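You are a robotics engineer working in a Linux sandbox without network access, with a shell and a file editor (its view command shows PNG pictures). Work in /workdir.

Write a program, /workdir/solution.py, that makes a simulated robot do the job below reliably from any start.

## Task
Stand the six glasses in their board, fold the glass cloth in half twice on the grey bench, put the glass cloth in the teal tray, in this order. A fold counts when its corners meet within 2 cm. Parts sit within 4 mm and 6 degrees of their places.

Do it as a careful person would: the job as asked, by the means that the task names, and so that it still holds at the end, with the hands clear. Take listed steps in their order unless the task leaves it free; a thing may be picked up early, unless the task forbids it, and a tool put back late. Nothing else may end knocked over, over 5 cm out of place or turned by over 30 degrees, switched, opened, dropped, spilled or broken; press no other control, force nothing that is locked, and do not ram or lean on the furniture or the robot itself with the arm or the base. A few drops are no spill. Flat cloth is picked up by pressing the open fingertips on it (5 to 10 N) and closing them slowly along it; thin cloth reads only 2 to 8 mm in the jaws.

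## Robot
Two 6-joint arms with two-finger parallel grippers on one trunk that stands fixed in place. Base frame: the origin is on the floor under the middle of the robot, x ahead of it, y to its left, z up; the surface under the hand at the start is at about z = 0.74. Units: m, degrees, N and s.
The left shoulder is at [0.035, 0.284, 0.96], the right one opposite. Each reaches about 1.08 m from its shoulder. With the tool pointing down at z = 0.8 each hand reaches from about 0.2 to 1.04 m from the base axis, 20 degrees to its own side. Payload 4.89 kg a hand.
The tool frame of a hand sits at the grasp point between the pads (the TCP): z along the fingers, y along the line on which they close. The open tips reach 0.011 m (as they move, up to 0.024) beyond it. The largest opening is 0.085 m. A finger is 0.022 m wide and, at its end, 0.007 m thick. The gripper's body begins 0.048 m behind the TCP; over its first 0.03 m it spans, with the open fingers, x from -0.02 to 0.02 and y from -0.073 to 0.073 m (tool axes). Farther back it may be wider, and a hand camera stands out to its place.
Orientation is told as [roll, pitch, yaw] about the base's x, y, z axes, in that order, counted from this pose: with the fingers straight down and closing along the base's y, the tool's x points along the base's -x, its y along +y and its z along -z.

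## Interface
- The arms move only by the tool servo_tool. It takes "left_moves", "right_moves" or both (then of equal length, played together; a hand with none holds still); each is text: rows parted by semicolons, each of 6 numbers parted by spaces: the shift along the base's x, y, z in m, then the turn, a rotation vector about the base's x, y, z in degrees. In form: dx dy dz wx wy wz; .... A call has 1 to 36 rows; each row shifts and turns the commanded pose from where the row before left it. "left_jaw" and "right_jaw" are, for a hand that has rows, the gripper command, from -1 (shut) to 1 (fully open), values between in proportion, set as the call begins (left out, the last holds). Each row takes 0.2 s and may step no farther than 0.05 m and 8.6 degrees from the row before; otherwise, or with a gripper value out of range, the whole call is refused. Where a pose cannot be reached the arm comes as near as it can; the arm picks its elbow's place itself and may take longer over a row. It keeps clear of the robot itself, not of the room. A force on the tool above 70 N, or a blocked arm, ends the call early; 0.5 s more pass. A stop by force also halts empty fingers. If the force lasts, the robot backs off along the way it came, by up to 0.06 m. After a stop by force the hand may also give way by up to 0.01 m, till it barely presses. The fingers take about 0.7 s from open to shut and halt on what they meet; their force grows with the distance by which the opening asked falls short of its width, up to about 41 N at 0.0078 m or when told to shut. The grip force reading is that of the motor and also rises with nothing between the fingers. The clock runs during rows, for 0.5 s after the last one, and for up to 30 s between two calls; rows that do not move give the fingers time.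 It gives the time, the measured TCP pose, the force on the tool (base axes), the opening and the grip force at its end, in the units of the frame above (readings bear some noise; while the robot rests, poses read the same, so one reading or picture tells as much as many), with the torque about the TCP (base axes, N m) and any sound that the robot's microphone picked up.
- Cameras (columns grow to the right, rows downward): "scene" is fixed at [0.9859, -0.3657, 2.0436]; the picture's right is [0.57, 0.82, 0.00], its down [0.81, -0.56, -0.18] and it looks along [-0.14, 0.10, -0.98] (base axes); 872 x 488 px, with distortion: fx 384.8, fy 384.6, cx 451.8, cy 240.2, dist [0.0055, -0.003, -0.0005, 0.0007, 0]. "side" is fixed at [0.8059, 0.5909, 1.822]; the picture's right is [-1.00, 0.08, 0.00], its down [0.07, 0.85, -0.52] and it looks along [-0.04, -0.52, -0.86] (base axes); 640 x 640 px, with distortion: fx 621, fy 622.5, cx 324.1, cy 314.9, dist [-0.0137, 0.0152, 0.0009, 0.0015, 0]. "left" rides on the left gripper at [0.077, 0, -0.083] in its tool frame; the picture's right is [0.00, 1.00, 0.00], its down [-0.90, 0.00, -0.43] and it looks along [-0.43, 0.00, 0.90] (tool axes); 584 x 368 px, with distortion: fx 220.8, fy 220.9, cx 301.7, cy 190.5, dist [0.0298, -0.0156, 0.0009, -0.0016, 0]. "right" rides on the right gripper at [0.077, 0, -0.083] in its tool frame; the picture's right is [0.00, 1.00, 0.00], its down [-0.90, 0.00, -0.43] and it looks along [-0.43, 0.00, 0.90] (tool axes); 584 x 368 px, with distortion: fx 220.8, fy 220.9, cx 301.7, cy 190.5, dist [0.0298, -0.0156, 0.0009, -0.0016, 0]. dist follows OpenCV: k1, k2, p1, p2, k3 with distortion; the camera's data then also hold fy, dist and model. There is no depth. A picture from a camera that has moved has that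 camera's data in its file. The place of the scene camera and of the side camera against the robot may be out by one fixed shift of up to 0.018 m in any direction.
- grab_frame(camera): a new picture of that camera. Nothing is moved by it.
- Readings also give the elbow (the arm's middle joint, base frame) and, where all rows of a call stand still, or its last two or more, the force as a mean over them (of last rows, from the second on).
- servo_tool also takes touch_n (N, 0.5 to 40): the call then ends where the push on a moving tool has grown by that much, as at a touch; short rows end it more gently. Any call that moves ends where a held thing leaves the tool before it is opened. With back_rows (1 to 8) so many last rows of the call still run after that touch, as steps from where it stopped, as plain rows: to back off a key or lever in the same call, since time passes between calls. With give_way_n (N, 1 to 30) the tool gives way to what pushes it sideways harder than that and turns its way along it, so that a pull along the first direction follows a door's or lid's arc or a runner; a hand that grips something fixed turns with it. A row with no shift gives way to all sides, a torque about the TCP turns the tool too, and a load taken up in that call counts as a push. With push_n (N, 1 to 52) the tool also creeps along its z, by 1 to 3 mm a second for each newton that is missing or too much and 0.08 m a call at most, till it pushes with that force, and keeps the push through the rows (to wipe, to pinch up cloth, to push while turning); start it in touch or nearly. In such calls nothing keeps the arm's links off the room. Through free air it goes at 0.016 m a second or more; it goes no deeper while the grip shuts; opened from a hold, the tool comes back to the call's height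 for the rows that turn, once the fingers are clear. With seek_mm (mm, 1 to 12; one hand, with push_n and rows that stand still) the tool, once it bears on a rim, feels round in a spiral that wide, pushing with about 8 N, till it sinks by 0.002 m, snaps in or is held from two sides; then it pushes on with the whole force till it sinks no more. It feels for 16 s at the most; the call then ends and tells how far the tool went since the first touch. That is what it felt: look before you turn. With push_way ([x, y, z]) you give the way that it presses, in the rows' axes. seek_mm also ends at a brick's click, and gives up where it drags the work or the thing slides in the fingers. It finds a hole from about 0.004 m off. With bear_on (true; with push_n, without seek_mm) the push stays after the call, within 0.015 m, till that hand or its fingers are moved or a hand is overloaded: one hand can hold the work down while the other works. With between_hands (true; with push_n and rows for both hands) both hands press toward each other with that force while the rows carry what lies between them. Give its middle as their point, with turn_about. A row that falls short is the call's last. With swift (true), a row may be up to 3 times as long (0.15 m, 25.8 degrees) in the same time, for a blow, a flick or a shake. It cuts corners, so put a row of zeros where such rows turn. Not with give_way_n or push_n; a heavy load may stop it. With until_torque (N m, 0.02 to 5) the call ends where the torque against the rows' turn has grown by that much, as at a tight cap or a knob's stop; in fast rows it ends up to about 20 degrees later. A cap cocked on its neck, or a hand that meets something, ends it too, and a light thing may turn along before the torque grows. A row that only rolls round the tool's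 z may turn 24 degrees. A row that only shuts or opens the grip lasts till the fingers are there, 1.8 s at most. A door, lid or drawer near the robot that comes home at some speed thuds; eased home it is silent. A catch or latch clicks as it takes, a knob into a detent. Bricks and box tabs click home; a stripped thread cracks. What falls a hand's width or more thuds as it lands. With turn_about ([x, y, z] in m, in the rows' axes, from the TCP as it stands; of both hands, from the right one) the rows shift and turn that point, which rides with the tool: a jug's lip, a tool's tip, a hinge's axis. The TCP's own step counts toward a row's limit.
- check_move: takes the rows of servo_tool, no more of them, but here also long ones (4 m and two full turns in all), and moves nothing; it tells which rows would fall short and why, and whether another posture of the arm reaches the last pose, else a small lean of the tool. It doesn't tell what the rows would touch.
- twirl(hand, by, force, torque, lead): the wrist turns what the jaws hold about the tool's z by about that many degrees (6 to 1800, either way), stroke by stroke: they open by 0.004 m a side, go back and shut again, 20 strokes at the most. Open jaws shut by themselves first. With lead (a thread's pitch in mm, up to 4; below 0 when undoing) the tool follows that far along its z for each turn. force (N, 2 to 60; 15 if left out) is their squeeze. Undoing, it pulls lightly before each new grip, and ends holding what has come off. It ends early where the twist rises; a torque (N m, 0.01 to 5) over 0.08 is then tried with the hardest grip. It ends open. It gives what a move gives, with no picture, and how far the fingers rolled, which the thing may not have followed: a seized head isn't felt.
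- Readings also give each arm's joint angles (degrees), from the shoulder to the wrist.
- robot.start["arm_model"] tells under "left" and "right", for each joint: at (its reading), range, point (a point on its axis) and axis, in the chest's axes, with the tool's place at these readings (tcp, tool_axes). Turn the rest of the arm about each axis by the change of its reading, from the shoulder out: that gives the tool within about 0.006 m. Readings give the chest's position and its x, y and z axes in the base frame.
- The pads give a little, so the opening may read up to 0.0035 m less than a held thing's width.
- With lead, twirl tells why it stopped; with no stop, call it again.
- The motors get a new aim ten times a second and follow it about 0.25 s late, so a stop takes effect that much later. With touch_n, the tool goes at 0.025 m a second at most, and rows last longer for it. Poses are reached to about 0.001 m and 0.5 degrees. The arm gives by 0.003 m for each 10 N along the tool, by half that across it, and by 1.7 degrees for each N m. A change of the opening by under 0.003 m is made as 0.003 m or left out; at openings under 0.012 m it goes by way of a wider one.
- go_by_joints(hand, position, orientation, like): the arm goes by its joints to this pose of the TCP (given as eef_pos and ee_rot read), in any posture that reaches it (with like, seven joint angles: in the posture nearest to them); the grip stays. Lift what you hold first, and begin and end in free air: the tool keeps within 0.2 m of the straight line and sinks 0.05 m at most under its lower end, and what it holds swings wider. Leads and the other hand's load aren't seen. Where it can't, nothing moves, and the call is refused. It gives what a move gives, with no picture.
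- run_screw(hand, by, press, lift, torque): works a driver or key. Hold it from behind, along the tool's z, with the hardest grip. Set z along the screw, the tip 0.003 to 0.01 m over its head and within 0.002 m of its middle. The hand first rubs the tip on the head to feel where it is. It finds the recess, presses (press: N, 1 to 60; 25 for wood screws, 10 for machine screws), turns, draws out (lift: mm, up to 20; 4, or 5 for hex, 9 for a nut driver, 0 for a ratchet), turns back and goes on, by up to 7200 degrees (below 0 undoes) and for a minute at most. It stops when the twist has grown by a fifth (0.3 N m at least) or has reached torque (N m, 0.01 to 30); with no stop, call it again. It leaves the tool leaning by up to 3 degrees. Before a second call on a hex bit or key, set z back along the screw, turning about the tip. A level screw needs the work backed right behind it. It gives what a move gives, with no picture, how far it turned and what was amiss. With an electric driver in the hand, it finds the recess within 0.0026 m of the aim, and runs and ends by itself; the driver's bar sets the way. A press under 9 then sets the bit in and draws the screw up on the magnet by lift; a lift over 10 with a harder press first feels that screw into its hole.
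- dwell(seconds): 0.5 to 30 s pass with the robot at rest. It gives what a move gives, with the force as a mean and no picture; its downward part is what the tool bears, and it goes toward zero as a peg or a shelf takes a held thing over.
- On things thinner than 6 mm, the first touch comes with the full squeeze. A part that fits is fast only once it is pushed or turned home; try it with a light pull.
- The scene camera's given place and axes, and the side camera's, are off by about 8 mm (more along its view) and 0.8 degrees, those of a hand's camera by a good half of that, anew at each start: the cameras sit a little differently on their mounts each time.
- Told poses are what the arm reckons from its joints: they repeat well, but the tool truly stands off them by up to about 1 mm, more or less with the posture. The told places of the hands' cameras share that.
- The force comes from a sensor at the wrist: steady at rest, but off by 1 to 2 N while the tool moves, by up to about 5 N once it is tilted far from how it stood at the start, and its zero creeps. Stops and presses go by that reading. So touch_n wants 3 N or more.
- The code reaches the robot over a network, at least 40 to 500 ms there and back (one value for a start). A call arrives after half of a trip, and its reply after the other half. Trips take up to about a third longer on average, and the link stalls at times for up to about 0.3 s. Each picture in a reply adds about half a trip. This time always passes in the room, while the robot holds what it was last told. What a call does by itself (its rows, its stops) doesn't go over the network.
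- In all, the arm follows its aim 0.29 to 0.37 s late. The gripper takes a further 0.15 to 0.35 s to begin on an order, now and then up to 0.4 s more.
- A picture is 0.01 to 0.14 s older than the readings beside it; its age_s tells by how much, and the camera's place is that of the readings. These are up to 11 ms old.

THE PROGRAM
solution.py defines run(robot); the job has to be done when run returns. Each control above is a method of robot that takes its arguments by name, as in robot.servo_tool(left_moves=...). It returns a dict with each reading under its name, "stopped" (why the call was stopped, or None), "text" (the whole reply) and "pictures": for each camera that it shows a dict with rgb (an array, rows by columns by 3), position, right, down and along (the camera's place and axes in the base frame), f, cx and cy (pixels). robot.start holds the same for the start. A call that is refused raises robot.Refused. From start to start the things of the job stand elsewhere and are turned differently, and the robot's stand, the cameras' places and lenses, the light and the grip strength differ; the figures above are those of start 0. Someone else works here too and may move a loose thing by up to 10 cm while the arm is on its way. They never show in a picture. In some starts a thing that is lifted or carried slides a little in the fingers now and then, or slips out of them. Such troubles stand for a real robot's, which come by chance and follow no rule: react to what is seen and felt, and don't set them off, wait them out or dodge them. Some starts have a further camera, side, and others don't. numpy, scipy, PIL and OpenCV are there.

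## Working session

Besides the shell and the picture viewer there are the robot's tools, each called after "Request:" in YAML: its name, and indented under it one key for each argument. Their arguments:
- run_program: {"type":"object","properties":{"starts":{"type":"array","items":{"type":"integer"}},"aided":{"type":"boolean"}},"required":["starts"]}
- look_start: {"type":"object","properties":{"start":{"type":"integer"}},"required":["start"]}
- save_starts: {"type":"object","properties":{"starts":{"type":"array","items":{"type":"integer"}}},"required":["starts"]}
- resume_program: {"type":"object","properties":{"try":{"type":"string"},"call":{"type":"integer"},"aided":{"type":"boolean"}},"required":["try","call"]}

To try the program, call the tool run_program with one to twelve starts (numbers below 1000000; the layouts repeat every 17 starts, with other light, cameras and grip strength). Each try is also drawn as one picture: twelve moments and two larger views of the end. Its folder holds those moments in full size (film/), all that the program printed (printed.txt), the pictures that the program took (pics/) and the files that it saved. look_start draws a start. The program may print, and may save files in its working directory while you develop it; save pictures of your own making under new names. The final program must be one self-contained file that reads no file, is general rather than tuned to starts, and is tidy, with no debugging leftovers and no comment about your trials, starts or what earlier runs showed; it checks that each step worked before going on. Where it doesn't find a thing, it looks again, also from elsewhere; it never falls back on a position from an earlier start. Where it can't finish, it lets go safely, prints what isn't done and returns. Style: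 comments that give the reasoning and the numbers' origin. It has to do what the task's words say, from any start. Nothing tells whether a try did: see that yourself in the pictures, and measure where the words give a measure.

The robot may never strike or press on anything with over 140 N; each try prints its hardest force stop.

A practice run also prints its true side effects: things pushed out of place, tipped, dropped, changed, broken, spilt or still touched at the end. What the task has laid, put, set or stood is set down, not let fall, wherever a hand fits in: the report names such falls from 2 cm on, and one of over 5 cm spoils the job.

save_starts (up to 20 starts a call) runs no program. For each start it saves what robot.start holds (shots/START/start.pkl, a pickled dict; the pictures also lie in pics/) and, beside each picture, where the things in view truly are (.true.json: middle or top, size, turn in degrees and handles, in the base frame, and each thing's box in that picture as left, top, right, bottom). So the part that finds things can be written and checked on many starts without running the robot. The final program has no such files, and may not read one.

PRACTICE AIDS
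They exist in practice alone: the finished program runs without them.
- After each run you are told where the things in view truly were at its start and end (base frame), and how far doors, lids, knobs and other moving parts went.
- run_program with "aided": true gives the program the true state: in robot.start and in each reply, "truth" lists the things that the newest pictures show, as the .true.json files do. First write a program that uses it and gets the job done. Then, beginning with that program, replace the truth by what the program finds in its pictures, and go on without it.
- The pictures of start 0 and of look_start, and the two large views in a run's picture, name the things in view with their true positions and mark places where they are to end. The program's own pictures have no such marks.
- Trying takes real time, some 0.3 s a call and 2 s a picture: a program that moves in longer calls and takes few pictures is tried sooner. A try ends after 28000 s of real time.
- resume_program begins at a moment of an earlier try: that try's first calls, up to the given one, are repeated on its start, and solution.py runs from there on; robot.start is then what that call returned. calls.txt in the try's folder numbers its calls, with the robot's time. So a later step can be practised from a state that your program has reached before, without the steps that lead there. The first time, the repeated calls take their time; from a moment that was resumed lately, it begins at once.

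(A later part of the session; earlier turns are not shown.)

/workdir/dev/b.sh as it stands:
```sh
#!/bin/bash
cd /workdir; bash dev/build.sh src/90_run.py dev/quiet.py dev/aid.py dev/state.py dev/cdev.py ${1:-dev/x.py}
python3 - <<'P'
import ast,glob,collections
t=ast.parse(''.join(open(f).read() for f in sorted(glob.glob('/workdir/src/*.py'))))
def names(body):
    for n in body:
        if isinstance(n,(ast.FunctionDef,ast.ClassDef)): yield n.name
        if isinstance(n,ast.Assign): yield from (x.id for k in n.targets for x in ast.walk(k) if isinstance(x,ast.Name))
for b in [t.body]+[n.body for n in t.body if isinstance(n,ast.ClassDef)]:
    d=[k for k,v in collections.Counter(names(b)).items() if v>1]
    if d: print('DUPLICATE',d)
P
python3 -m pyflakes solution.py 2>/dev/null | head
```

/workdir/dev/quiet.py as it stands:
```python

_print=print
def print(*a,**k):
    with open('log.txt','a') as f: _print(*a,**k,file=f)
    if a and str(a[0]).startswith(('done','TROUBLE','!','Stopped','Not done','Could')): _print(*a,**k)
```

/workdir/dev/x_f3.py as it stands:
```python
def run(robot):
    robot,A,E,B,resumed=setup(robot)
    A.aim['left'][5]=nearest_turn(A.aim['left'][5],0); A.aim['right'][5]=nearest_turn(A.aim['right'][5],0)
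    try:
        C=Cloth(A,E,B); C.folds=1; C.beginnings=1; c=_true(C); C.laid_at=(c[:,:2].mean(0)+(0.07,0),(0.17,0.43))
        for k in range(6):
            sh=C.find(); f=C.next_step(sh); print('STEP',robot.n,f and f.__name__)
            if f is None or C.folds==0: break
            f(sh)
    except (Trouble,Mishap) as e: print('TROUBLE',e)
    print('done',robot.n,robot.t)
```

```bash
cd /workdir && cat src/60_cloth.py
```

```text
# ---------------------------------------------------------------- the cloth

PINCH = 0.035           # the opening for a pinch
# What shut fingers read: up to 0.7 mm on nothing, up to 1.8 mm on a mere hem, which slips under the cloth's
# weight, and 2 mm or more on a ridge.
EMPTY, HEM = 0.0008, 0.00185
PINCH_PITCHES = (0, -8, 8, -16, 16, -24, 24)      # tried in turn where an upright hand does not reach or fit
PRESS = dict(push_n=8, push_way=[0, 0, -1])     # the task asks for 5 to 10 N
FINGERTIPS = (0.0, 0.0, tip_reach(0.0))
DIAGONAL = math.hypot(LONG, SHORT)
HOLD_IN = 0.058         # from the strip's open side to where its end is held
# How far apart the corners that show may be: of the task's 2 cm, the height of the stack and the corners that
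# are hidden in it take their share.
NEAT = 0.013
OVERHANG = 0.033        # how far cloth stands out over an edge for a finger to get under it
LOW = 0.008             # the fingertips' height for laying cloth down


class Cloth:
    """Spreads the cloth, folds it twice and lays it in the tray.

    Cloth that is lowered onto the bench tucks its end under, and its layers slide on each other. So it is
    hung before the bench's near edge and drawn on over that edge, which leaves it flat and its layers even.
    Each step begins with a look and is chosen by the shape that lies there, so a mishap only costs steps.
    """

    def __init__(self, arms, eyes, bench):
        self.arms, self.eyes, self.bench = arms, eyes, bench
        self.holding = []
        self.laid_at = None
        self.folds = self.beginnings = 0
        self.open_end = None            # the way in which the packet's short hems face
        self.lower_corner = None        # the corner that the second fold was aimed at

    # ------------------------------------------------------------ the steps

    def fold_and_put_away(self):
        """Works till the cloth, folded twice on the bench, lies in the tray."""
        self.bench.check_tray()
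        steps = []
        for _ in range(60):
            try:
                self.set_down()
                sheet = self.find()
                step = self.next_step(sheet)
                if step is None:
                    return
                # A step that has not helped three times running will not; hanging the cloth up changes its state.
                steps.append(step)
                if steps[-4:] == [step] * 4:
                    steps[-1], self.folds = self.fold_on_diagonal, 0
                steps[-1](sheet)
            except Mishap as mishap:
                print("!mishap", str(mishap)[:60])  # DEV
                self.laid_at = None
        raise Trouble("the cloth could not be folded")

    def next_step(self, sheet):
        """The step that suits the cloth as it lies; None if nothing is left to do."""
        if self.folds == 1 and self.is_neat_strip(sheet):
            return self.fold_across
        if self.folds == 2 and self.is_neat_packet(sheet):
            if self.bench.in_tray(sheet.outline) > 0.97:
                return None
            stands_out = self.bench.edge - sheet.top_corner(*self.hems(sheet))[0]
            print("  stands out %.3f" % stands_out)  # DEV
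            return self.lay_in_tray if stands_out > OVERHANG else self.slide_out
        if self.folds:  # DEV
            print("!anew from", self.folds)  # DEV
        self.folds = 0
        if sheet.middle_line():
            return self.fold_along
        return self.spread if sheet.long_edge() else self.fold_on_diagonal

    def tolerance(self):
        """Beginning anew has its own risks, so what is likely to do is kept, the more readily each time."""
        return NEAT + 0.0015 * (self.beginnings - 1)

    def is_neat_strip(self, sheet):
        """True if the first fold is even and its left end stands out over the bench as it should."""
        right, left = self.strip_corners(sheet)
        print("  strip", right, left, "%.3f overhang %.3f" % (norm(left - right), left[1] - self.bench.left))  # DEV
        return (sheet.oversize(sheet.deep, SHORT / 2, LONG - 0.05) < self.tolerance()
                and abs(norm(left - right) - LONG) < self.tolerance()
                and abs(left[1] - self.bench.left - OVERHANG) < 0.014 and abs(bearing(sheet.deep)) < 8
                and sheet.is_smooth(right, -sheet.along, -sheet.deep))

    def is_neat_packet(self, sheet):
        """True if the corners of the second fold meet, as far as can be seen."""
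        end, side = self.hems(sheet)
        corner = sheet.top_corner(end, side)
        # A lower layer shows if it is the longer one; if not, it is known where it lay before the turn.
        beyond = [max(0.0, sheet.reach(corner - 0.03 * (end + side), way) - 0.034) for way in (end, side)]
        lower, self.lower_corner = self.lower_corner, None
        print("  packet", corner, "beyond", np.round(beyond, 3), "off", None if lower is None else corner - lower)  # DEV
        misses = [norm(beyond), 0.0 if lower is None else norm(corner - lower),
                  sheet.oversize(end, LONG / 2, SHORT / 2 - 0.04) - 0.004]
        return max(misses) < self.tolerance() and sheet.area > 0.15 * LONG * SHORT and sheet.is_smooth(corner, end, side)

    @staticmethod
    def strip_corners(sheet):
        right = sheet.top_corner(-sheet.along, -sheet.deep)
        return right, sheet.top_corner(sheet.along, -sheet.deep, right + LONG * sheet.along)

    def hems(self, sheet):
        """The ways in which the packet's short and long hems face; all four corners lie where they meet."""
        end = max((sheet.along, -sheet.along), key=lambda way: way @ self.open_end)
        return end, -across(end)

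    def fold_on_diagonal(self, sheet):
        """Hangs the cloth by a corner; its lowest point is then the opposite one. Lays it down by these two,
        which leaves a long edge of its upper flap free, and spreads it by that.

        What looks like a corner of a heap is often a fold. The lowest point is a corner all the same, so if
        the cloth hangs too short it is put down and taken by that point.
        """
        tips = [tip for _, tip in sheet.corners()]
        # Hung by a corner, 0.22 m up, the cloth trails 0.32 to 0.39 m behind the hand.
        for least in (0.33, 0.305, 0.305, 0.305):
            backward = self.take_first(sheet, tips)
            tail, tip, length = self.draw_tail(sheet, backward)
            if length > least:
                break
            self.drop_tail(tip)
            sheet = self.find()
            tips = [corner for _, corner in sorted(sheet.corners(), key=lambda c: c[0] + 1000 * norm(c[1] - tip))]
        else:
            raise Mishap("no corner of the cloth was found")
        spot, hems = tail.hold_at(tip)
        self.pinch({"left": (spot, min(hems, key=lambda hem: abs(hem + 60)))}, tail)
        # Each hold is 4 to 5 cm inside its corner; across the weave the cloth gives by a few hundredths.
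        span = self.hang_taut({"left": -90.0, "right": wrap(90 + backward)}, DIAGONAL - 0.11, DIAGONAL + 0.01)
        self.draw_on(span, 0.21, 0.05, 0.1)
        sheet = self.find()
        if edge := sheet.top_flap():
            self.spread(sheet, edge)

    def take_first(self, sheet, tips):
        """Pinches the first tip that the right hand can, or else anywhere; gives the hand's yaw against the hem.

        The ridge runs along a hem: one on the bias is springy, and slips from the fingers.
        """
        inner = sheet.grid.xy[sheet.inside > 0.02][::200]
        for spot, hems in itertools.chain(map(sheet.hold_at, tips), ((spot, [0.0]) for spot in inner)):
            for hem in sorted(hems, key=lambda hem: abs(wrap(hem, 180.0))):
                yaw = wrap(hem, 180.0)
                if self.pinch_pose("right", spot, yaw) is not None:
                    print("  corner", spot, "%.0f" % yaw)  # DEV
                    self.arms.park(["left"])
                    self.pinch({"right": (spot, yaw)}, sheet)
                    return yaw - hem
        raise Mishap("the cloth cannot be reached")

    def draw_tail(self, sheet, backward):
        """Hangs the cloth from the right hand and trails it over the bench; gives it, its tip and how far that is."""
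        arms, edge = self.arms, self.bench.edge
        # Drawn aslant toward the tray, the tail keeps off the glasses and the arms keep off each other.
        end = np.array([edge + 0.41, rectangle(self.bench.tray, TRAY)[:, 1].max() + 0.01])
        start = np.array([edge - 0.05, end[1] + 0.27])
        yaw = wrap(bearing(start - end) + backward)
        # The hold has to prove itself over the bench before the cloth is taken beyond the edge.
        self.carry({"right": [raised(arms.aim["right"], 0.08), self.tips("right", sheet.middle, DIAGONAL + 0.01, yaw)]}, 0.2)
        print("  hangs %.1f mm" % (1000 * arms.width("right")))  # DEV
        self.carry({"right": [self.tips("right", start, height, yaw) for height in (DIAGONAL + 0.01, 0.22)]}, 0.2)
        self.carry({"right": self.tips("right", end, 0.22, yaw)}, 0.16)
        self.dev("tail")  # DEV
        expected = end + 0.3 * unit(start - end)
        tail = Sheet(self.bench, [self.eyes.look_at("left", at(expected, TOP), 0.35, 0.0)], expected)
        tip = tail.outline[np.argmax(np.linalg.norm(tail.outline - end, axis=1))]
        print("  tail", tip, "%.0f length %.3f" % (tail.angle_at(tip, 0.05), norm(tip - end)))  # DEV
        return tail, tip, norm(tip - end)

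    def drop_tail(self, tip):
        """Puts the held end down where there is room, as far from the tip as it can without dragging that."""
        arms, grid = self.arms, self.bench.grid
        held = self.fingertips("right")[:2]
        score = np.minimum(self.room(), 0.06) - 0.3 * np.linalg.norm(grid.xy - held, axis=2)
        spot = grid.peak(score * (np.linalg.norm(grid.xy - tip, axis=2) < norm(held - tip) + 0.06) + 1.0 * (self.room() > 0.04))
        arms.park(["left"])
        self.carry({"right": [self.tips("right", spot, height, arms.aim["right"][5]) for height in (0.12, 0.02)]}, 0.18)
        self.let_go(0.0)
        self.laid_at = (spot + tip) / 2, (abs(spot - tip)[0] + 0.08, 0.3)

    def spread(self, sheet, edge=None):
        """Hangs the cloth by the corners of a long edge and lays it down open."""
        self.pinch(self.facing([sheet.hold_at(tip)[0] for tip in edge or sheet.long_edge()]), sheet)
        span = self.hang_taut({"left": -90.0, "right": 90.0}, LONG - 0.1, LONG)
        self.draw_on(span, 0.25, 0.05, LONG / 2)

    def fold_along(self, sheet):
        """Lifts the open cloth by its long middle line, so that its halves hang together, and lays it down
        with its left end standing out over the bench's left edge."""
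        arms = self.arms
        self.dev("line", line=sheet.middle_line())  # DEV
        self.pinch(self.facing(sheet.middle_line()), sheet, on_line=True)
        self.folds, self.beginnings = 1, self.beginnings + 1
        left, right = (self.fingertips(h)[:2] for h in HANDS)

        def hung(hand, turn):
            xy, yaw = (left + right) / 2 + SIDE[hand] * turned(left - right, turn) / 2, arms.aim[hand][5] + turn
            return self.tips(hand, xy, SHORT / 2 + 0.02, yaw, pitch_of(arms.aim[hand]) * heading(yaw))

        self.carry({h: hung(h, 0.0) for h in HANDS}, 0.15)
        self.carry({h: [hung(h, turn) for turn in np.linspace(0.0, 90 - bearing(left - right), 10)] for h in HANDS}, 0.1, 0)
        # The fingers hold 2 cm of each half, and 3 cm inside each end once any pleat is drawn out.
        self.draw_on(max(norm(left - right) + 0.002, LONG - 0.07), SHORT / 2 - 0.02, 0.015, LONG / 2, roll=30.0,
                     ys=[self.bench.left + OVERHANG - LONG / 2], slants=[0])

    def fold_across(self, sheet):
        """Takes the strip's left end and turns it over onto the right end."""
        right, left = self.strip_corners(sheet)
        inward, deep = unit(right - left), across(unit(right - left))
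        # Farther from the open side, a single layer's corner flops back; nearer, the creased corner tucks under.
        spot = left + HOLD_IN * deep
        spot += (spot[1] - self.bench.left - 0.008) * inward
        held = (spot - left) @ inward + 0.004
        self.take_faces("left", sheet, spot, inward)
        self.folds, self.open_end, self.lower_corner = 2, inward, right
        start, yaw = self.fingertips("left"), self.arms.aim["left"][5]
        goal = at(right + HOLD_IN * deep - held * inward, TOP + 0.022)
        way = []
        for part in np.linspace(0.0, 1.0, 21)[1:]:
            # Up and down at nearly 45 degrees the cloth hangs plumb: it neither pulls nor slides on itself.
            point = start + part * (goal - start) + (0.0, 0.0, min(0.15, 0.34 * part, 0.34 * (1 - part)))
            way.append(self.tips("left", point, point[2] - TOP, yaw, (45 - 100 * part) * inward))
        self.carry({"left": way}, 0.12)
        self.dev("over", "left")  # DEV
        self.let_go(0.025 * inward)
        self.laid_at = right + SHORT / 4 * deep - 0.09 * inward, (SHORT / 2, LONG / 2)

    def slide_out(self, sheet):
        """Pushes the packet by its far side, with the open fingers, till its open side stands out over the bench."""
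        arms = self.arms
        far = sheet.middle + np.mean(sheet.sides(sheet.deep, [-0.046, 0.046])[1]) * sheet.deep
        # The corner that the lines give lies 4 mm outside the hem.
        push = sheet.top_corner(*self.hems(sheet))[0] + 0.004 - (self.bench.edge - OVERHANG - 0.003)
        start = self.pinch_pose("left", far + 0.019 * sheet.deep, bearing(sheet.deep), OPEN)
        if start is None:
            raise Mishap("there is no room to push the cloth")
        arms.travel({"left": raised(start, 0.04)}, {"left": OPEN})
        self.check_unmoved(sheet, [self.eyes.look("left")])
        arms.go({"left": raised(start, 0.004)}, speed=0.1)
        arms.go({"left": raised(start, -0.008)}, ramp=0, touch_n=4)
        start = raised(arms.measured("left"), 0.0015)
        print("  pusher z %.4f push %.3f" % ((start[:3] + axes(start)[:, 2] * tip_reach(OPEN))[2], push), arms.aim["left"][2] - start[2], arms.force("left"))  # DEV
        # A finger is 22 mm wide and the outline 2 mm too large, so it first crosses a gap of 10 mm.
        end = shifted(start, (-push - 0.010, 0.0))
        arms.go({"left": [start, end, shifted(end, (0.008, 0.0)), shifted(end, (0.008, 0.0), 0.04)]}, speed=0.04, wait=1)
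        arms.resync(["left"])
        self.dev("slid", "left")  # DEV
        self.laid_at = sheet.middle - (push, 0.0), (SHORT / 2, LONG / 2)

    def lay_in_tray(self, sheet):
        """Takes the packet where its corners meet, so that they stay together, and trails it into the tray."""
        arms, bench = self.arms, self.bench
        end, side = self.hems(sheet)
        corner = sheet.top_corner(end, side)
        arms.park(["left"])
        bench.check_tray()
        inward = turned(-side, 35.0)
        spot = corner - 0.028 * end
< truncated lines 264-303 >
...size), self.laid_at = self.laid_at, None
            # Between the picture's top and the fingers a camera sees about as deep as it is high.
            distance, wide = max(0.28, size[0] + 0.08) + farther, size[1] > 0.3
            spots = [middle + (0.0, 0.16 * SIDE[h]) for h in HANDS] if wide else [middle]
            poses = {h: self.eyes.viewpoint(h, at(spot, TOP), distance, 0.0) for h, spot in zip(HANDS, spots)}
            if wide and not self.folds and all(p is not None for p in poses.values()):
                # Each hand looks at the end that it will take, so that the errors of its arm cancel.
                arms.travel(poses, {h: OPEN for h in HANDS})
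                views = [self.eyes.look(h) for h in HANDS]
            else:
                hand = "left" if self.folds and middle[1] > 0.0 else "right"
                arms.park([OTHER[hand]])
                views = [self.eyes.look_at(hand, at(spot, TOP), distance, 0.0) for spot in spots]
            height = (0.0035 if wide else 0.008) + (TRAY_FLOOR - TOP) * bench.in_tray(middle)
            try:
                sheet = Sheet(bench, views, middle, height, overhang=not self.folds)
            except Mishap:
                continue
            self.dev("found" if sheet.whole else "partly")  # DEV
            if sheet.whole:
                return sheet
            self.laid_at = (sheet.middle, np.ptp(sheet.outline, axis=0)) if farther != 0.06 else None
        raise Trouble("the cloth was not found on the bench")

    def check_unmoved(self, sheet, views):
        """A last look from just over the pinch: the cloth has to lie where the sheet has it."""
        likeness, seen = self.bench.cloth_map(views, sheet.grid, sheet.z)
        seen &= self.bench.top(0.012, sheet.grid)
        gone = np.sum(seen & (sheet.inside > 0.012) & (likeness < 0.3)) * sheet.grid.cell ** 2
        come = seen & (sheet.inside < -0.012) & (likeness > 0.7)  # DEV
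        if gone > 0 or come.sum() > 200: print("  moved? gone %.1f come %.1f cm2" % (gone * 1e4, come.sum() * 0.0225))  # DEV
        if gone > 0.0008:
            raise Mishap("the cloth has moved")

    def room(self):
        """The distance from each cell of the bench to its edge, the board or the tray."""
        bench = self.bench
        return bench.grid.depth(bench.top() & ~bench.grid.fill(rectangle(bench.board, BOARD))
                                & ~bench.grid.fill(rectangle(bench.tray, TRAY)))

    def lane(self, span, hang, margin, half_width, ahead=0.0, liked=-0.03, ys=np.arange(-0.2, 0.25, 0.01), slants=range(-15, 16, 5)):
        """Where the hands are to end, span apart, so that what trails lies a margin inside the bench's edge.

        half_width is that of the trailing end, ahead the room wanted beyond the hands, liked the best y. Where the
        board or the tray is in the way, one hand may go farther than the other, or the margin is given up.
        """
        bench, grid = self.bench, self.bench.grid
        # The fingers' links have to keep off the glasses, so the board counts as 12 mm larger.
        things = grid.fill(rectangle(bench.board, np.array(BOARD) + 0.024)) | grid.fill(rectangle(bench.tray, TRAY))
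        on_the_way = np.minimum.accumulate(grid.depth(~things), axis=0)
        y, depth, slant = np.meshgrid(ys, hang + margin + np.arange(-0.15, 0.06, 0.002),
                                      np.radians(slants), indexing="ij")
        middle, along = np.stack([bench.edge + depth, y], -1), np.stack([np.sin(slant), np.cos(slant)], -1)

        def room_at(marks):
            return grid.read(on_the_way, (middle + (ahead, 0.0))[..., None, :] + np.array(marks)[:, None] * along[..., None, :]).min(-1)

        # The cloth's leading edge may come close to things; a held corner sticks out 3 cm, and can drag the tray along.
        room = np.minimum(room_at(np.linspace(-1, 1, 15) * max(span / 2, half_width)) - 0.003, room_at([-span / 2, span / 2]) - 0.04)
        inside = depth - hang - half_width * np.abs(np.sin(slant))
        score = (np.minimum(5 * room, 0.3 * np.minimum(room, 0.05)) - np.abs(inside - margin)
                 - 0.08 * np.abs(slant) - 0.05 * np.abs(y - liked))
        best = np.unravel_index(np.argmax(score), score.shape)
        print("  lane y %.3f inside %.3f room %.3f slant %.0f" % (y[best], inside[best], room[best], math.degrees(slant[best])))  # DEV
        return {h: middle[best] + SIDE[h] * span / 2 * along[best] for h in HANDS}, -across(along[best])

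    def is_feasible(self, hand, p, opening):
        """True if the hand gets there and keeps off the glasses, its fingertips on the bench or the tray's floor."""
        bench, grid, linkage = self.bench, self.bench.grid, self.arms.linkage[hand]
        if not (linkage.reaches(p) and linkage.reaches(raised(p, 0.08))):
            return False
        tips = p[:3] + np.array([(0.0, side * (opening / 2 + 0.004), tip_reach(opening)) for side in (-1, 1)]) @ axes(p).T
        in_tray = grid.depth(grid.fill(rectangle(bench.tray, TRAY))) - 0.008
        glasses = at(holes_of(bench.board), SEAT + GLASS_HEIGHT)
        return (max(grid.read(room, tips).min() for room in (self.room(), in_tray)) > 0.012
                and clearance(p, hand_points(opening), glasses) > 0.006)

    # ------------------------------------------------------------ handling

    def tips(self, hand, xy, height, yaw, lean=(0.0, 0.0)):
        """The pose with the shut fingertips so high over a point of the bench."""
        p = self.arms.linkage[hand].eased(at(xy, TOP + height), FINGERTIPS, yaw, lean)
        if p is None:
            raise Mishap("the %s hand does not reach %s" % (hand, np.round(xy, 2)))
        return p

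    def pinch_pose(self, hand, spot, yaw, opening=PINCH):
        """The pose just over a pinch, pitched if need be but with both fingertips level; or None."""
        for pitch in PINCH_PITCHES:
            z = TOP + 0.004 + 0.011 * abs(math.sin(math.radians(pitch)))
            p = placed(at(spot, z), (0, 0, tip_reach(opening)), yaw, pitch * heading(yaw))
            if self.is_feasible(hand, p, opening):
                return p
        return None

    def pinch(self, spots, sheet, on_line=False):
        """Presses the open fingertips on the cloth and shuts them, again if need be, till they hold a ridge.

        spots maps a hand to a place and a yaw. With on_line, the pinch is set on the nearest red line.
        """
        arms = self.arms
        poses = {h: self.pinch_pose(h, *spot) for h, spot in spots.items()}
        if any(p is None for p in poses.values()):
            raise Mishap("there is no room to pinch the cloth")
        arms.travel({h: raised(p, 0.04) for h, p in poses.items()}, {h: PINCH for h in poses})
        views = {h: self.eyes.look(h) for h in poses}
        self.check_unmoved(sheet, list(views.values()))
        if on_line:
            poses = {h: shifted(p, red_line(views[h], p)) for h, p in poses.items()}
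        self.holding += poses
        self.press(poses, PINCH)
        for opening, hand in itertools.product((PINCH + 0.006, PINCH + 0.012, PINCH + 0.012), poses):
            if arms.width(hand) <= HEM:
                self.unpinch({hand: poses[hand]}, opening)
                if not on_line:
                    poses[hand] = shifted(poses[hand], 0.005 * unit(sheet.near(poses[hand][:2], 0.06).mean(0) - poses[hand][:2]))
                self.press({hand: poses[hand]}, opening)
        if min(map(arms.width, poses)) <= HEM:
            self.unpinch(poses, PINCH + 0.006)
            self.holding = [h for h in self.holding if h not in poses]
            raise Mishap("the pinch missed")

    def unpinch(self, poses, opening):
        """Opened while they press, the fingertips lay back what they had drawn in."""
        self.arms.grip({h: opening for h in poses}, wait=3, **PRESS)
        self.arms.go({h: raised(p, 0.04) for h, p in poses.items()}, speed=0.1, wait=1)

    def press(self, poses, opening):
        arms = self.arms
        arms.go({h: raised(p, 0.008) for h, p in poses.items()}, speed=0.1, opening={h: opening for h in poses}, wait=1)
        arms.go(poses, ramp=0, touch_n=6)
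        self.bear_down(poses)
        arms.grip({h: 0.0 for h in poses}, wait=1, **PRESS)
        print("  pinch w%.0f" % (1000 * opening), ["%.1f" % (1000 * arms.width(h)) for h in poses])  # DEV

    def bear_down(self, hands):
        """A touch stops both hands, so each then feels its own way down onto the cloth."""
        for _ in range(3):
            self.arms.go({h: self.arms.aim[h] for h in hands}, wait=4, **PRESS)
            if min(self.arms.force(h)[2] for h in hands) > 5.6:
                break

    def take_faces(self, hand, sheet, spot, inward):
        """Gets a finger under cloth that overhangs the bench, lifts that a little, and shuts on its faces.

        A pinch from above would often leave the lower layers behind.
        """
        arms, yaw = self.arms, wrap(bearing(inward) + 90, 180.0)
        lower = (0.0, -0.02 * np.sign(across(heading(yaw)) @ inward), tip_reach(0.04))

        def lower_tip(back, height):
            return placed(at(spot - back * inward, TOP + height), lower, yaw, 45 * inward)

        arms.park([OTHER[hand]])
        arms.travel({hand: lower_tip(0.02, 0.04)}, {hand: OPEN})
        self.check_unmoved(sheet, [self.eyes.look(hand)])
        # The overhang droops by up to 17 mm; the open finger passes 8 mm lower than it ends.
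        if stopped := arms.go({hand: [lower_tip(0.02, -0.016), lower_tip(0.0, -0.016)]}, speed=0.08, wait=1):
            raise Mishap(stopped)
        arms.grip({hand: 0.04})
        self.dev("under", hand)  # DEV
        arms.go({hand: lower_tip(0.0, 0.004)}, speed=0.05, wait=1)
        arms.grip({hand: 0.0}, wait=1)
        arms.go({hand: arms.aim[hand]}, wait=3)
        print("  faces %.2f mm" % (1000 * arms.width(hand)), self.fingertips(hand))  # DEV
        self.dev("shut", hand)  # DEV
        self.holding = [hand]
        if not self.holds(hand):
            self.let_go(0.0)
            raise Mishap("the overhang was missed")

    @staticmethod
    def facing(spots):
        """Two places with the yaws at which the jaws shut across the line between them, the cameras outward."""
        right, left = sorted(spots, key=lambda spot: spot[1])
        return {"left": (left, bearing(right - left)), "right": (right, bearing(left - right))}

    def holds(self, hand):
        return self.arms.width(hand) > EMPTY

    def carry(self, ways, speed, ramp=3):
        stopped = self.arms.go(ways, speed=speed, ramp=ramp, wait=2)
        if stopped or not all(self.holds(h) for h in self.holding):
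            raise Mishap(stopped or "the cloth slipped from the fingers")

    def fingertips(self, hand):
        p = self.arms.aim[hand]
        return p[:3] + axes(p) @ FINGERTIPS

    def hang_taut(self, yaws, least, most):
        """Lifts the cloth clear with both hands and parts them till it pulls; gives how far apart they are."""
        arms = self.arms
        span = min(norm(self.fingertips("left") - self.fingertips("right")), most - 0.04)

        def apart(span):
            return {h: self.tips(h, (self.bench.edge + 0.12, SIDE[h] * span / 2 - 0.02), 0.33, yaws[h]) for h in HANDS}

        def pull():
            return (arms.force("right")[1] - arms.force("left")[1]) / 2

        self.carry({h: [raised(arms.aim[h], 0.06), p] for h, p in apart(span - 0.015).items()}, 0.18)
        slack = pull()
        while span < most + 0.008:
            self.carry(apart(span), 0.1, 0)
            print("  span %.3f pull %.1f" % (span, pull() - slack))  # DEV
            if pull() - slack > 1.5:
                break
            span += 0.008
        self.dev("taut")  # DEV
        if not least < span < most:
            raise Mishap("the hands do not hold the corners that they should")
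        return span - 0.002 * (pull() - slack)

    def draw_on(self, span, hang, margin, half_width, roll=0.0, **limits):
        """Hangs what the hands hold before the bench, draws it on, and lets go.

        hang is how far it trails. Rolled forward, the fingers leave the ridge lying the way it was drawn.
        """
        arms, edge, hands = self.arms, self.bench.edge, self.holding
        ends, forward = self.lane(span, hang, margin, half_width, **limits)
        yaws = {h: 90.0 * np.sign(arms.aim[h][5]) + bearing(forward) for h in hands}
        pitches = {h: pitch_of(arms.aim[h]) for h in hands}

        def poses_at(short, height):
            # A leaning hand's lowest corner needs more room.
            leans = {h: pitches[h] * heading(yaws[h]) - roll * forward for h in hands}
            return {h: self.tips(h, ends[h] - short * forward, height + 0.00016 * norm(leans[h]), yaws[h], leans[h]) for h in hands}

        run_up = max(end[0] for end in ends.values()) - edge + 0.04
        for height in (min(self.fingertips(h)[2] for h in hands) - TOP, 0.025):
            self.carry(poses_at(run_up, height), 0.15)
        self.carry(poses_at(0.0, LOW), 0.12, 2)
        self.dev("drawn")  # DEV
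        self.let_go(0.01 * forward)
        self.laid_at = (ends["left"] + ends["right"]) / 2 - (hang / 2 - 0.01) * forward, (hang + 0.04, max(span, 2 * half_width))

    def let_go(self, forward):
        """Opens a little and withdraws; a step forward first tips the pinched ridge over the way it was drawn."""
        arms = self.arms
        hands, self.holding = self.holding, []
        arms.grip({h: 0.024 for h in hands}, wait=2)
        ways = {}
        for h in hands:
            p = shifted(arms.aim[h], forward + np.zeros(2), 0.004)
            clear = p[:3] + axes(p) @ FINGERTIPS - 0.05 * axes(p)[:, 2]
            ways[h] = [p, self.tips(h, clear, clear[2] - TOP, p[5], p[3:5]), self.tips(h, clear, 0.12, p[5], pitch_of(p) * heading(p[5]))]
        arms.go(ways, speed=0.1, wait=1)
        arms.resync(hands)

    def set_down(self):
        """Piles what is still held after a mishap on a free place, with the held corners laid out to the sides."""
        arms = self.arms
        self.holding = [h for h in self.holding if self.holds(h)]
        if not self.holding:
            return
        for h in set(HANDS) - set(self.holding):
            arms.grip({h: PINCH})       # it may still hold a thin edge
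            arms.park([h])
        ends = self.lane(0.38, 0.1, 0.06, 0.2)[0]
        middle = (ends["left"] + ends["right"]) / 2
        up, down = {}, {}
        for h in self.holding:
            now, tips, yaw = arms.aim[h], self.fingertips(h), 90.0 * np.sign(arms.aim[h][5])
            over = middle + (0.0, 0.12 * SIDE[h] * (len(self.holding) == 2))
            up[h] = [self.tips(h, tips, max(tips[2] - TOP, 0.25), now[5]), self.tips(h, over, 0.5, yaw)]
            down[h] = [self.tips(h, over, 0.18, yaw), self.tips(h, ends[h], LOW, yaw)]
        arms.go(up, speed=0.18, ramp=3, wait=1)
        arms.resync(up)
        arms.go(down, speed=0.18, ramp=3)
        self.let_go(0.0)
```

```bash
cd /workdir && cat src/10_core.py src/50_sheet.py src/90_run.py
```

```text
import itertools
import math

import cv2
import numpy as np
from scipy import ndimage
from scipy.optimize import least_squares
from scipy.spatial.transform import Rotation

HANDS = ("left", "right")
SIDE = {"left": 1.0, "right": -1.0}
OTHER = {"left": "right", "right": "left"}

# From the robot's description.
TOP = 0.74                                  # the bench top
OPEN = 0.085                                # the largest opening
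TOOL_DOWN = np.diag([-1.0, 1.0, -1.0])      # the tool's axes with the fingers straight down
CAMERA = np.array([0.077, 0.0, -0.083])     # a hand's camera in the tool's axes

# The things of the job, as measured.
BENCH = (0.68, 1.18)
BOARD = (0.196, 0.132, 0.02)
HOLE_PITCH, HOLE_DEPTH = 0.064, 0.014
GLASS_HEIGHT, RIM_RADIUS, FOOT_RADIUS = 0.06, 0.02275, 0.017
TRAY = (0.30, 0.23, 0.025)
TRAY_FLOOR = TOP + 0.004
LONG, SHORT = 0.432, 0.294                  # the cloth's sides
CHECK = 0.049                               # the pitch of its red lines; one lies on each middle line
FIRST_LINE = LONG / 2 - 4 * CHECK           # from a short hem to the line next to it


class Trouble(Exception):
    """A step that cannot be done; the text says why."""


class Mishap(Exception):
    """A step that went wrong and can be tried anew."""


# ---------------------------------------------------------------- geometry

def norm(v):
    return float(np.linalg.norm(v))


def unit(v):
    v = np.asarray(v, float)
    return v / max(norm(v), 1e-9)


def heading(degrees):
    return np.array([math.cos(math.radians(degrees)), math.sin(math.radians(degrees))])


def bearing(v):
    return math.degrees(math.atan2(v[1], v[0]))


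def across(v):
    return np.array([-v[1], v[0]])


def turned(v, degrees):
    return norm(v) * heading(bearing(v) + degrees)


def wrap(degrees, period=360.0):
    return (degrees + period / 2) % period - period / 2


def nearest_turn(degrees, near, period=360.0):
    return near + wrap(degrees - near, period)


def at(xy, z):
    """Points of the plane (one or many) lifted to height z."""
    xy = np.asarray(xy, float)[..., :2]
    return np.concatenate([xy, np.broadcast_to(np.asarray(z, float), xy.shape[:-1])[..., None]], -1)


def rectangle(place, size):
    """Corners, counter-clockwise, of a rectangle at (x, y, bearing of its first side)."""
    signs = np.array([(1, 1), (-1, 1), (-1, -1), (1, -1)]) * np.array(size[:2]) / 2
    along = heading(place[2])
    return np.asarray(place[:2]) + signs[:, :1] * along + signs[:, 1:] * across(along)


# A hand's pose is six numbers: the TCP, the lean (the way in which the fingers swing out of the
# vertical, as long as its angle in degrees) and the yaw. The yaw is not wrapped, so it tells which way
# round to turn. The jaws close across heading(yaw), and the camera sits on the side of -heading(yaw).

def pose(xy, z, yaw=0.0, lean=(0.0, 0.0)):
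    return np.array([xy[0], xy[1], z, lean[0], lean[1], yaw], float)


def swing(lean):
    """The rotation that swings a downward axis out by a lean."""
    return Rotation.from_rotvec([lean[1], -lean[0], 0.0], degrees=True)


def turn_of(p):
    return swing(p[3:5]) * Rotation.from_euler("z", p[5], degrees=True)


def axes(p):
    """The tool's axes (columns) at a pose."""
    return turn_of(p).as_matrix() @ TOOL_DOWN


def shifted(p, xy=(0.0, 0.0), up=0.0):
    return p + np.array([xy[0], xy[1], up, 0, 0, 0])


def raised(p, up):
    return shifted(p, up=up)


def pitch_of(p):
    """How far the fingers swing away from the camera's side."""
    return float(p[3:5] @ heading(p[5]))


def placed(point, in_tool, yaw, lean):
    """The pose that brings a point of the tool to a point of the room."""
    p = pose(point, point[2], yaw, lean)
    p[:3] -= axes(p) @ np.asarray(in_tool, float)
    return p


def tip_reach(opening):
    """How far the fingertips stand beyond the TCP: they swing forward as they close (measured by touch)."""
    return float(np.interp(opening, [0, 0.02, 0.043, 0.066, OPEN], [0.024, 0.0236, 0.0217, 0.017, 0.011]))


def finger_boxes(opening):
    """Both fingers as boxes (ranges of x, y, z) in the tool's axes; the links are judged from pictures."""
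    half, end = opening / 2, tip_reach(opening)
    finger = [((-0.011, 0.011), (half - 0.001, half + 0.008), (end - 0.015, end)),
              ((-0.012, 0.012), (half - 0.001, half + 0.013), (end - 0.038, end - 0.015)),
              ((-0.016, 0.016), (half - 0.001, half + 0.024), (end - 0.055, end - 0.038)),
              ((-0.020, 0.020), (half - 0.003, half + 0.034), (end - 0.075, end - 0.055))]
    return finger + [(x, (-y[1], -y[0]), z) for x, y, z in finger]


# ---------------------------------------------------------------- the arms

class Linkage:
    """Reach of one arm in the posture that it starts in, from the link lengths in arm_model."""

    def __init__(self, hand, start):
        model = start["arm_model"][hand]
        points = np.array(model["point"]) + start["chest position"]
        self.side = SIDE[hand]
        self.base = points[0]
        lift_axis = np.array(model["axis"][1])
        upper = points[3] - points[1]
        self.span = norm(upper - lift_axis * (upper @ lift_axis)) + norm(points[4] - points[3])
        self.offset = abs((points[5] - self.base) @ lift_axis)
        to_tcp = np.array(model["tcp"]) + start["chest position"] - points[5]
        self.tool = abs(to_tcp @ np.array(model["axis"][6]))
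        self.knuckle = math.sqrt(to_tcp @ to_tcp - self.tool ** 2)

    def outward(self, xy):
        return unit(np.asarray(xy)[:2] - self.base[:2])

    def reaches(self, p, spare=0.01):
        """True if the elbow stays a little bent, the last joint within 170 of its 175 degrees, and the
        wrist (0.06 m thick from its middle) above the glasses."""
        z = axes(p)[:, 2]
        wrist = p[:3] - self.tool * z
        out = (wrist - self.base)[:2]
        turn = bearing(out) + self.side * math.degrees(math.asin(min(1.0, self.offset / norm(out))))
        normal = at(across(heading(turn)), 0.0)
        joint = wrist - self.knuckle * unit(np.cross(z, normal)) + self.side * self.offset * normal
        return norm(joint - self.base) <= self.span - spare and abs(p[5] - turn) <= 170.0 and joint[2] >= TOP + 0.13

    def eased(self, point, in_tool, yaw, lean=(0.0, 0.0), most=50):
        """Like placed, with the fingers swung outward as far as it takes to reach; None if that fails."""
        for degrees in range(0, most + 1, 2):
            p = placed(point, in_tool, yaw, np.asarray(lean) + degrees * self.outward(point))
            if self.reaches(p, 0.015):
                return p
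        return None


class Arms:
    """Moves both hands along way points and keeps the newest readings."""

    def __init__(self, robot):
        self.robot = robot
        self.reading = robot.start
        self.linkage = {h: Linkage(h, robot.start) for h in HANDS}
        self.aim = {h: np.zeros(6) for h in HANDS}
        self.resync()

    def measured(self, hand):
        turn = Rotation.from_euler("xyz", self.reading[hand + "_ee_rot"], degrees=True)
        down = turn.apply([0.0, 0.0, -1.0])
        lean = unit(down[:2]) * math.degrees(math.atan2(norm(down[:2]), -down[2]))
        yaw = bearing((swing(lean).inv() * turn).apply([1.0, 0.0, 0.0]))
        place = self.reading[hand + "_eef_pos"]
        return pose(place, place[2], nearest_turn(yaw, self.aim[hand][5]), lean)

    def width(self, hand):
        return self.reading[hand + "_grip_width"]

    def force(self, hand):
        return np.array(self.reading.get(hand + "_mean force", self.reading[hand + "_contact_force"]))

    def resync(self, hands=HANDS):
        """Takes the resting pose in free air as the commanded one, so that errors do not add up."""
        for h in hands:
            self.aim[h] = self.measured(h)

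    def go(self, ways, speed=0.23, opening=None, wait=0, ramp=1, **options):
        """Moves the hands through their way points together; returns why it was stopped, or None.

        ways maps a hand to one pose or a list of poses (lists of equal length). speed is in m/s,
        opening (m, by hand) is set as the move begins, wait adds so many rows at rest, and the speed
        builds up and dies down over ramp rows, which keeps what is carried from swinging.
        """
        tracks = {h: np.vstack([self.aim[h], np.reshape(w, (-1, 6))]) for h, w in ways.items()}
        # A row lasts 0.2 s and may hold 0.05 m and 8.6 degrees; 7 leaves room for turns about two axes.
        legs = np.max([np.maximum(np.linalg.norm(np.diff(t[:, :3], axis=0), axis=1) / (0.2 * speed),
                                  np.linalg.norm(np.diff(t[:, 3:], axis=0), axis=1) / 7.0)
                       for t in tracks.values()], axis=0)
        knots = np.concatenate([[0.0], np.cumsum(legs + 1e-9)])
        pace = np.ones(0)
        while pace.sum() < knots[-1] - 1e-6:
            row = np.arange(1, len(pace) + 2)
            pace = np.minimum(1.0, np.minimum(row, row[::-1]) / (ramp + 1))
        marks = np.concatenate([[0.0], np.cumsum(pace) / max(pace.sum(), 1e-9) * knots[-1],
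                                [knots[-1]] * (wait if len(pace) else max(wait, 1))])
        poses = {h: np.stack([np.interp(marks, knots, t[:, k]) for k in range(6)], 1) for h, t in tracks.items()}
        jaws = {h + "_jaw": float(np.clip(2 * w / OPEN - 1, -1, 1)) for h, w in (opening or {}).items()}
        for first in range(0, len(marks) - 1, 36):
            part = {h: p[first:first + 37] for h, p in poses.items()}
            rows = {h + "_moves": self.rows(p) for h, p in part.items()}
            try:
                self.reading = self.robot.servo_tool(**rows, **jaws, **options)
            except self.robot.Refused as refusal:
                raise Mishap("a move was refused: %s" % refusal) from None
            stopped = self.reading["stopped"] or ("out of reach" in self.reading["text"] and "an arm fell short") or None
            for h, p in part.items():
                self.aim[h] = p[-1].copy()
                if stopped or "push_n" in options:
                    # The robot has put the commanded pose where the tool got to, less the arm's give
                    # of 0.3 mm for each newton.
                    self.aim[h][:3] = self.measured(h)[:3]
                    self.aim[h][2] -= 0.0003 * max(0.0, self.force(h)[2])
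                    if stopped and np.ptp(p[:, 3:], axis=0).max() > 0.1:
                        self.aim[h][5] = self.yaw_after_stop(h, p)
                        self.aim[h][3:] = self.measured(h)[3:]
            if stopped:
                return stopped
            jaws = {}
        return None

    def yaw_after_stop(self, hand, poses):
        """The yaw of the row that a stopped hand got to, which tells the whole turns in its reading."""
        now = self.measured(hand)
        return min(poses[:, 5], key=lambda yaw: abs(wrap(yaw - now[5])))

    @staticmethod
    def rows(poses):
        steps = [np.r_[b[:3] - a[:3], (turn_of(b) * turn_of(a).inv()).as_rotvec(degrees=True)]
                 for a, b in zip(poses, poses[1:])]
        return ";".join(" ".join("%.6f" % v for v in step) for step in steps)

    def grip(self, opening, wait=4, **options):
        """Sets the opening of the hands named, at rest."""
        return self.go({h: self.aim[h] for h in opening}, opening=opening, wait=wait, **options)

    def travel(self, goals, opening=None, clear=TOP + 0.12):
        """Takes empty hands to poses: first up to the height that clears everything, last down."""
        if not goals:
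            return

        def lifted(hand, p):
            higher = self.linkage[hand].eased(at(p, clear), (0, 0, 0), p[5], p[3:5]) if p[2] < clear else None
            return p if higher is None else higher

        ways = {h: [lifted(h, self.aim[h]), lifted(h, p), p] for h, p in goals.items()}
        stopped = self.go(ways, opening=opening, wait=1)
        self.resync(goals)
        if stopped:
            raise Mishap("an arm was stopped on its way: " + stopped)

    def park(self, hands=HANDS):
        """Draws the hands back to their own sides, short of the bench and out of the other's way."""
        self.travel({h: pose((0.40, 0.42 * SIDE[h]), TOP + 0.30) for h in hands})


# ---------------------------------------------------------------- the cloth's shape

def red_line(view, p):
    """The shift that brings a hand's fingertips at a pose sideways onto the nearest red line."""
    along = heading(p[5])
    shifts = np.arange(-CHECK / 2, CHECK / 2, 0.0005)[:, None] * across(along)
    points = (p[:3] + axes(p)[:, 2] * tip_reach(0.0))[:2] + shifts[:, None] + np.linspace(-0.022, 0.006, 15)[:, None] * along
    pixels = view.project(at(points, TOP + 0.002))
    valid = view.sample(view.clear, pixels) > 0.99
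    red = np.sum(valid * view.sample(view.red, pixels), axis=1) / np.maximum(valid.sum(1), 3)
    print("  aim %.1f" % (1000 * shifts[np.argmax(ndimage.gaussian_filter1d(red, 2.0))] @ across(along)), end="")  # DEV
    return shifts[np.argmax(ndimage.gaussian_filter1d(red, 2.0))]


class Sheet:
    """The cloth as it lies, seen from above. `along` is its long way, `deep` its short way."""

    def __init__(self, bench, views, around, height=0.003, overhang=True):
        self.z = TOP + height
        self.grid = grid = Grid(np.asarray(around) - 0.36, np.asarray(around) + 0.36, 0.0015)
        self.red = grid.mosaic(views, lambda view: view.red, self.z)[0]
        # The red lines are darker than the ground by about half their tint; without that, the shading is left.
        self.shade = grid.mosaic(views, lambda view: np.log(view.rgb[..., 0] + 4.0), self.z)[0] + 0.5 * self.red
        likeness, seen = bench.cloth_map(views, grid, self.z, overhang)
        self.mask = largest_patch(ndimage.binary_opening(ndimage.gaussian_filter(likeness, 1.0) > 0.5))
        self.area = self.mask.sum() * grid.cell ** 2
        if self.area < 0.004:
            raise Mishap("the cloth is not where it was expected")
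        self.inside = grid.depth(self.mask)
        self.whole = seen[(self.inside < 0) & (self.inside > -0.006)].mean() > 0.95
        contours = cv2.findContours(self.mask.astype(np.uint8), cv2.RETR_EXTERNAL, cv2.CHAIN_APPROX_NONE)[0]
        self.outline = max(contours, key=len)[:, 0, ::-1] * grid.cell + grid.low
        middle, size, turn = cv2.minAreaRect((self.outline * 1000).astype(np.float32))
        self.middle, self.length = np.array(middle) / 1000, max(size) / 1000
        self.deep = heading(wrap(turn + 90 * (size[0] > size[1]), 180.0))       # away from the robot
        self.along = across(self.deep)

    def reach(self, starts, way):
        """How far it is from points to the outline in a direction; 0 for points that are off the cloth."""
        steps = np.arange(0.0, 0.5, 0.0005)
        depths = self.grid.read(self.inside, np.asarray(starts)[..., None, :] + steps[:, None] * way, -1.0)
        return steps[np.argmax(depths < 0, axis=-1)]

    def sides(self, way, marks, middle=None):
        """Where the outline lies before and behind the middle in a direction, at marks across that direction."""
        starts = (self.middle if middle is None else middle) + np.asarray(marks)[:, None] * across(way)
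        return -self.reach(starts, -way), self.reach(starts, way)

    def farthest(self, way):
        return self.outline[np.argmax(self.outline @ way)]

    def near(self, point, radius):
        return self.grid.xy[self.mask & (np.linalg.norm(self.grid.xy - point, axis=2) < radius)]

    def angle_at(self, tip, radius):
        return 360.0 * len(self.near(tip, radius)) * self.grid.cell ** 2 / (math.pi * radius ** 2)

    def hold_at(self, tip):
        """The place nearest to a corner that has room for both fingertips (25 mm), and the bearings of its hems."""
        inward = unit(self.near(tip, 0.06).mean(0) - tip)
        spots = tip + np.arange(0.026, 0.052, 0.001)[:, None] * inward
        spot = spots[np.argmax(np.minimum(self.grid.read(self.inside, spots), 0.025))]
        return spot, [bearing(inward) - 45, bearing(inward) + 45]

    def corners(self):
        """Tips of the outline with how far each is from a right angle (degrees), the best first."""
        def angles(count):
            before, after = (np.roll(self.outline, k, axis=0) - self.outline for k in (count, -count))
            inward = self.grid.read(self.inside, self.outline + (before + after) / 3) > 0
            cosine = np.sum(before * after, 1) / np.maximum(np.linalg.norm(before, axis=1) * np.linalg.norm(after, axis=1), 1e-9)
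            return np.where(inward, np.degrees(np.arccos(np.clip(cosine, -1, 1))), 180.0)

        # Judged by arms of 2.5 and 5 cm; blur rounds the short ones.
        sharpness = (angles(15) + angles(30)) / 2
        found = []
        while sharpness.min() < 170 and len(found) < 8:
            tip = self.outline[np.argmin(sharpness)]
            k = np.argmin(sharpness)
            found.append(((abs(angles(15)[k] - 95) + abs(angles(30)[k] - 90)) / 2, tip))
            sharpness[np.linalg.norm(self.outline - tip, axis=1) < 0.05] = 180.0
        return sorted(found, key=lambda f: f[0])

    def long_edge(self):
        """The corners of a long edge of a cloth that lies more than half open, or None; the best comes first.

        A pleat may kink the edge by 4 cm, and a corner that a hand has left is seldom quite square.
        """
        tips = [(miss, tip) for miss, tip in self.corners() if miss < 35] if self.area > 0.53 * LONG * SHORT else []
        edges = []
        for (miss, a), (other_miss, b) in itertools.combinations(tips, 2):
            off_outline = np.abs(self.grid.read(self.inside, np.linspace(a, b, 30))).max()
            if miss < 20 and abs(norm(a - b) - LONG) < 0.03 and off_outline < 0.045 and abs(unit(a - b)[1]) > 0.5:
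                # The edge nearer to the robot has trailed, so its corners are the less likely to be turned over.
                edges.append((miss + other_miss + 100 * (a[0] + b[0]), a, b))
        return min(edges, key=lambda edge: edge[0])[1:] if edges else None

    def top_flap(self):
        """The long edge of the upper flap of a cloth that lies folded on its diagonal, or None.

        The flaps are two right triangles, which overlap in the middle. Their red lines run 22 degrees apart,
        and the lines seen in the overlap are those of the upper one.
        """
        ends = [self.farthest(np.array([0.0, side])) for side in (1.0, -1.0)]
        along, middle = unit(ends[0] - ends[1]), (ends[0] + ends[1]) / 2
        trailing = across(along)
        edges = []
        for side, far_end in zip((1.0, -1.0), ends[::-1]):
            half = self.outline[side * (self.outline - middle) @ along > 0.02]
            edges.append((half[np.argmax(half @ (trailing + 0.3 * side * along))], far_end))
        notch = (edges[0][0] + edges[1][0]) / 2 - 0.085 * trailing
        overlap = self.grid.fill(np.array([notch, middle + 0.16 * along + 0.03 * trailing, middle - 0.16 * along + 0.03 * trailing]))
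        slope = (ndimage.gaussian_filter(self.red, 1.3, order=(1, 0))
                 + 1j * ndimage.gaussian_filter(self.red, 1.3, order=(0, 1)))
        # Four times the angle makes both sets of lines of a flap point the same way.
        lines = np.sum((slope ** 4 / (np.abs(slope) ** 2 + 1e-12))[overlap & (self.inside > 0.01)])
        agreement = [math.cos(np.angle(lines) - 4 * math.radians(bearing(tip - end))) for tip, end in edges]
        tip, end = edges[int(np.argmax(agreement))]
        print("  flaps", np.round(edges, 3).tolist(), np.round(agreement, 2), "%.3f" % norm(tip - end), self.angle_at(tip, 0.05))  # DEV
        return (tip, end) if LONG - 0.07 < norm(tip - end) < LONG + 0.03 else None

    def middle_line(self):
        """If the cloth lies open: a point of its long middle line 3 cm inside each end. Else None.

        They are measured from the near edge, which trailed and so lies clean; the far one may be turned over.
        """
        marks = np.linspace(-0.19, 0.19, 20)
        near, far = self.sides(self.deep, marks)
        slope, offset = np.polyfit(marks, near, 1)
        deep = unit(self.deep - slope * self.along)
        line = self.middle + offset * self.deep + SHORT / 2 * deep
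        right, left = self.sides(across(deep), np.linspace(-0.03, 0.13, 9), line)
        crooked = np.abs(near - offset - slope * marks).max()
        print("  flat? crooked %.3f depth %.3f..%.3f width" % (crooked, (far - near).min(), (far - near).max()), (left - right).round(3))  # DEV
        if crooked > 0.011 or (far - near).min() < 0.22 or np.abs(left - right - LONG).max() > 0.016:
            return None
        spots = [line + (ends[1:3].mean() - 0.03 * side) * across(deep) for ends, side in ((left, 1), (right, -1))]
        return [spot + (SHORT / 2 + self.sides(deep, np.linspace(-0.012, 0.012, 7), spot)[0].mean()) * deep for spot in spots]

    def oversize(self, way, size, breadth):
        """How far the layers of a fold stand out beyond each other in a direction, going by its outline."""
        before, behind = self.sides(way, np.linspace(-0.5, 0.5, 13) * (breadth - 0.04))
        over = behind - before - size - 0.005       # blur and the cloth's thickness add 5 mm
        print("  oversize", (1000 * over).round().astype(int))  # DEV
        return max(over.max(), -np.median(over))

    def top_corner(self, end, side, guess=None):
        """Where the top layer of a fold has its corner, going by its red lines; end and side are the ways in
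        which its short and its long hem face. The outline does not tell, as it may be that of any layer."""
        if guess is None:
            tip = self.middle + np.median(self.sides(end, np.linspace(-0.04, 0.04, 9))[1]) * end
            guess = tip + (SHORT / 2 - np.median(self.reach(tip - np.linspace(0.07, 0.13, 7)[:, None] * end, -side))) * side
        shifts = np.arange(-CHECK / 2, CHECK / 2, 0.0005)

        def best(way, lines, other):
            points = guess + (shifts[:, None] - lines)[..., None, None] * way - np.linspace(0.04, 0.1, 21)[:, None] * other
            on_cloth = self.grid.read(self.inside, points) > 0.004
            red = np.sum(on_cloth * self.grid.read(self.red, points), axis=(1, 2)) / np.maximum(on_cloth.sum((1, 2)), 21)
            return shifts[np.argmax(ndimage.gaussian_filter1d(red, 3.0))] * way

        return guess + best(end, [FIRST_LINE, FIRST_LINE + CHECK], side) + best(side, [CHECK], end)

    def is_smooth(self, corner, end, side):
        """False if a corner has flopped back: it brings red between the lines, and throws a shadow."""
        marks = np.arange(0.012, 0.11, 0.002)
        points = corner - marks[:, None, None] * end - marks[:, None] * side
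        inside = self.grid.read(self.inside, points)
        red = self.grid.read(ndimage.gaussian_filter(self.red, 1.0), points)
        off_line = np.minimum(np.abs(wrap(marks - FIRST_LINE, CHECK))[:, None], np.abs(wrap(marks, CHECK)))
        between, on_line = (inside > 0.005) & (off_line > 0.0115), (inside > 0.005) & (off_line < 0.0011)
        ground, line = np.median(red[between]), np.median(ndimage.maximum_filter(red, 7)[on_line])
        stray = (red[between].max() - ground) / (line - ground)
        shade = ndimage.gaussian_filter(self.shade, 1.3)
        dark = self.grid.read(ndimage.grey_closing(shade, 11) - shade, points)[(inside > 0.012) & (marks[:, None] > 0.036)].max()
        print("  stray %.2f dark %.2f" % (stray, dark))  # DEV
        # Flat cloth reads up to 0.4 and 0.12, a flap about 0.9 and 0.2.
        return stray < 0.6 and dark < 0.155


# ---------------------------------------------------------------- the job

def run(robot):
    arms = Arms(robot)
    eyes = Eyes(arms)
    bench = Bench(arms, eyes)
    glasses, cloth = Glasses(arms, eyes, bench), Cloth(arms, eyes, bench)
    to_do = [("find the bench, the board and the tray", bench.survey),
             ("stand the six glasses in the board", glasses.stand_all),
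             ("fold the cloth twice and lay it in the tray", cloth.fold_and_put_away),
             ("see that the glasses still stand in the board", glasses.stand_all)]
    try:
        while to_do:
            to_do[0][1]()
            to_do.pop(0)
            arms.park()
    except Exception as trouble:        # whatever it was, nothing may be left in the hands
        print("Stopped: %s" % trouble)
        for release in (glasses.put_down, cloth.set_down, arms.park):
            try:
                release()
            except (Trouble, Mishap) as further:
                print("Could not withdraw: %s" % further)
    print("Not done: " + "; ".join(name for name, _ in to_do) if to_do else "The job is done.")
```

```bash
cd /workdir && bash dev/b.sh dev/x_f3.py
```

```text
(no output)
```

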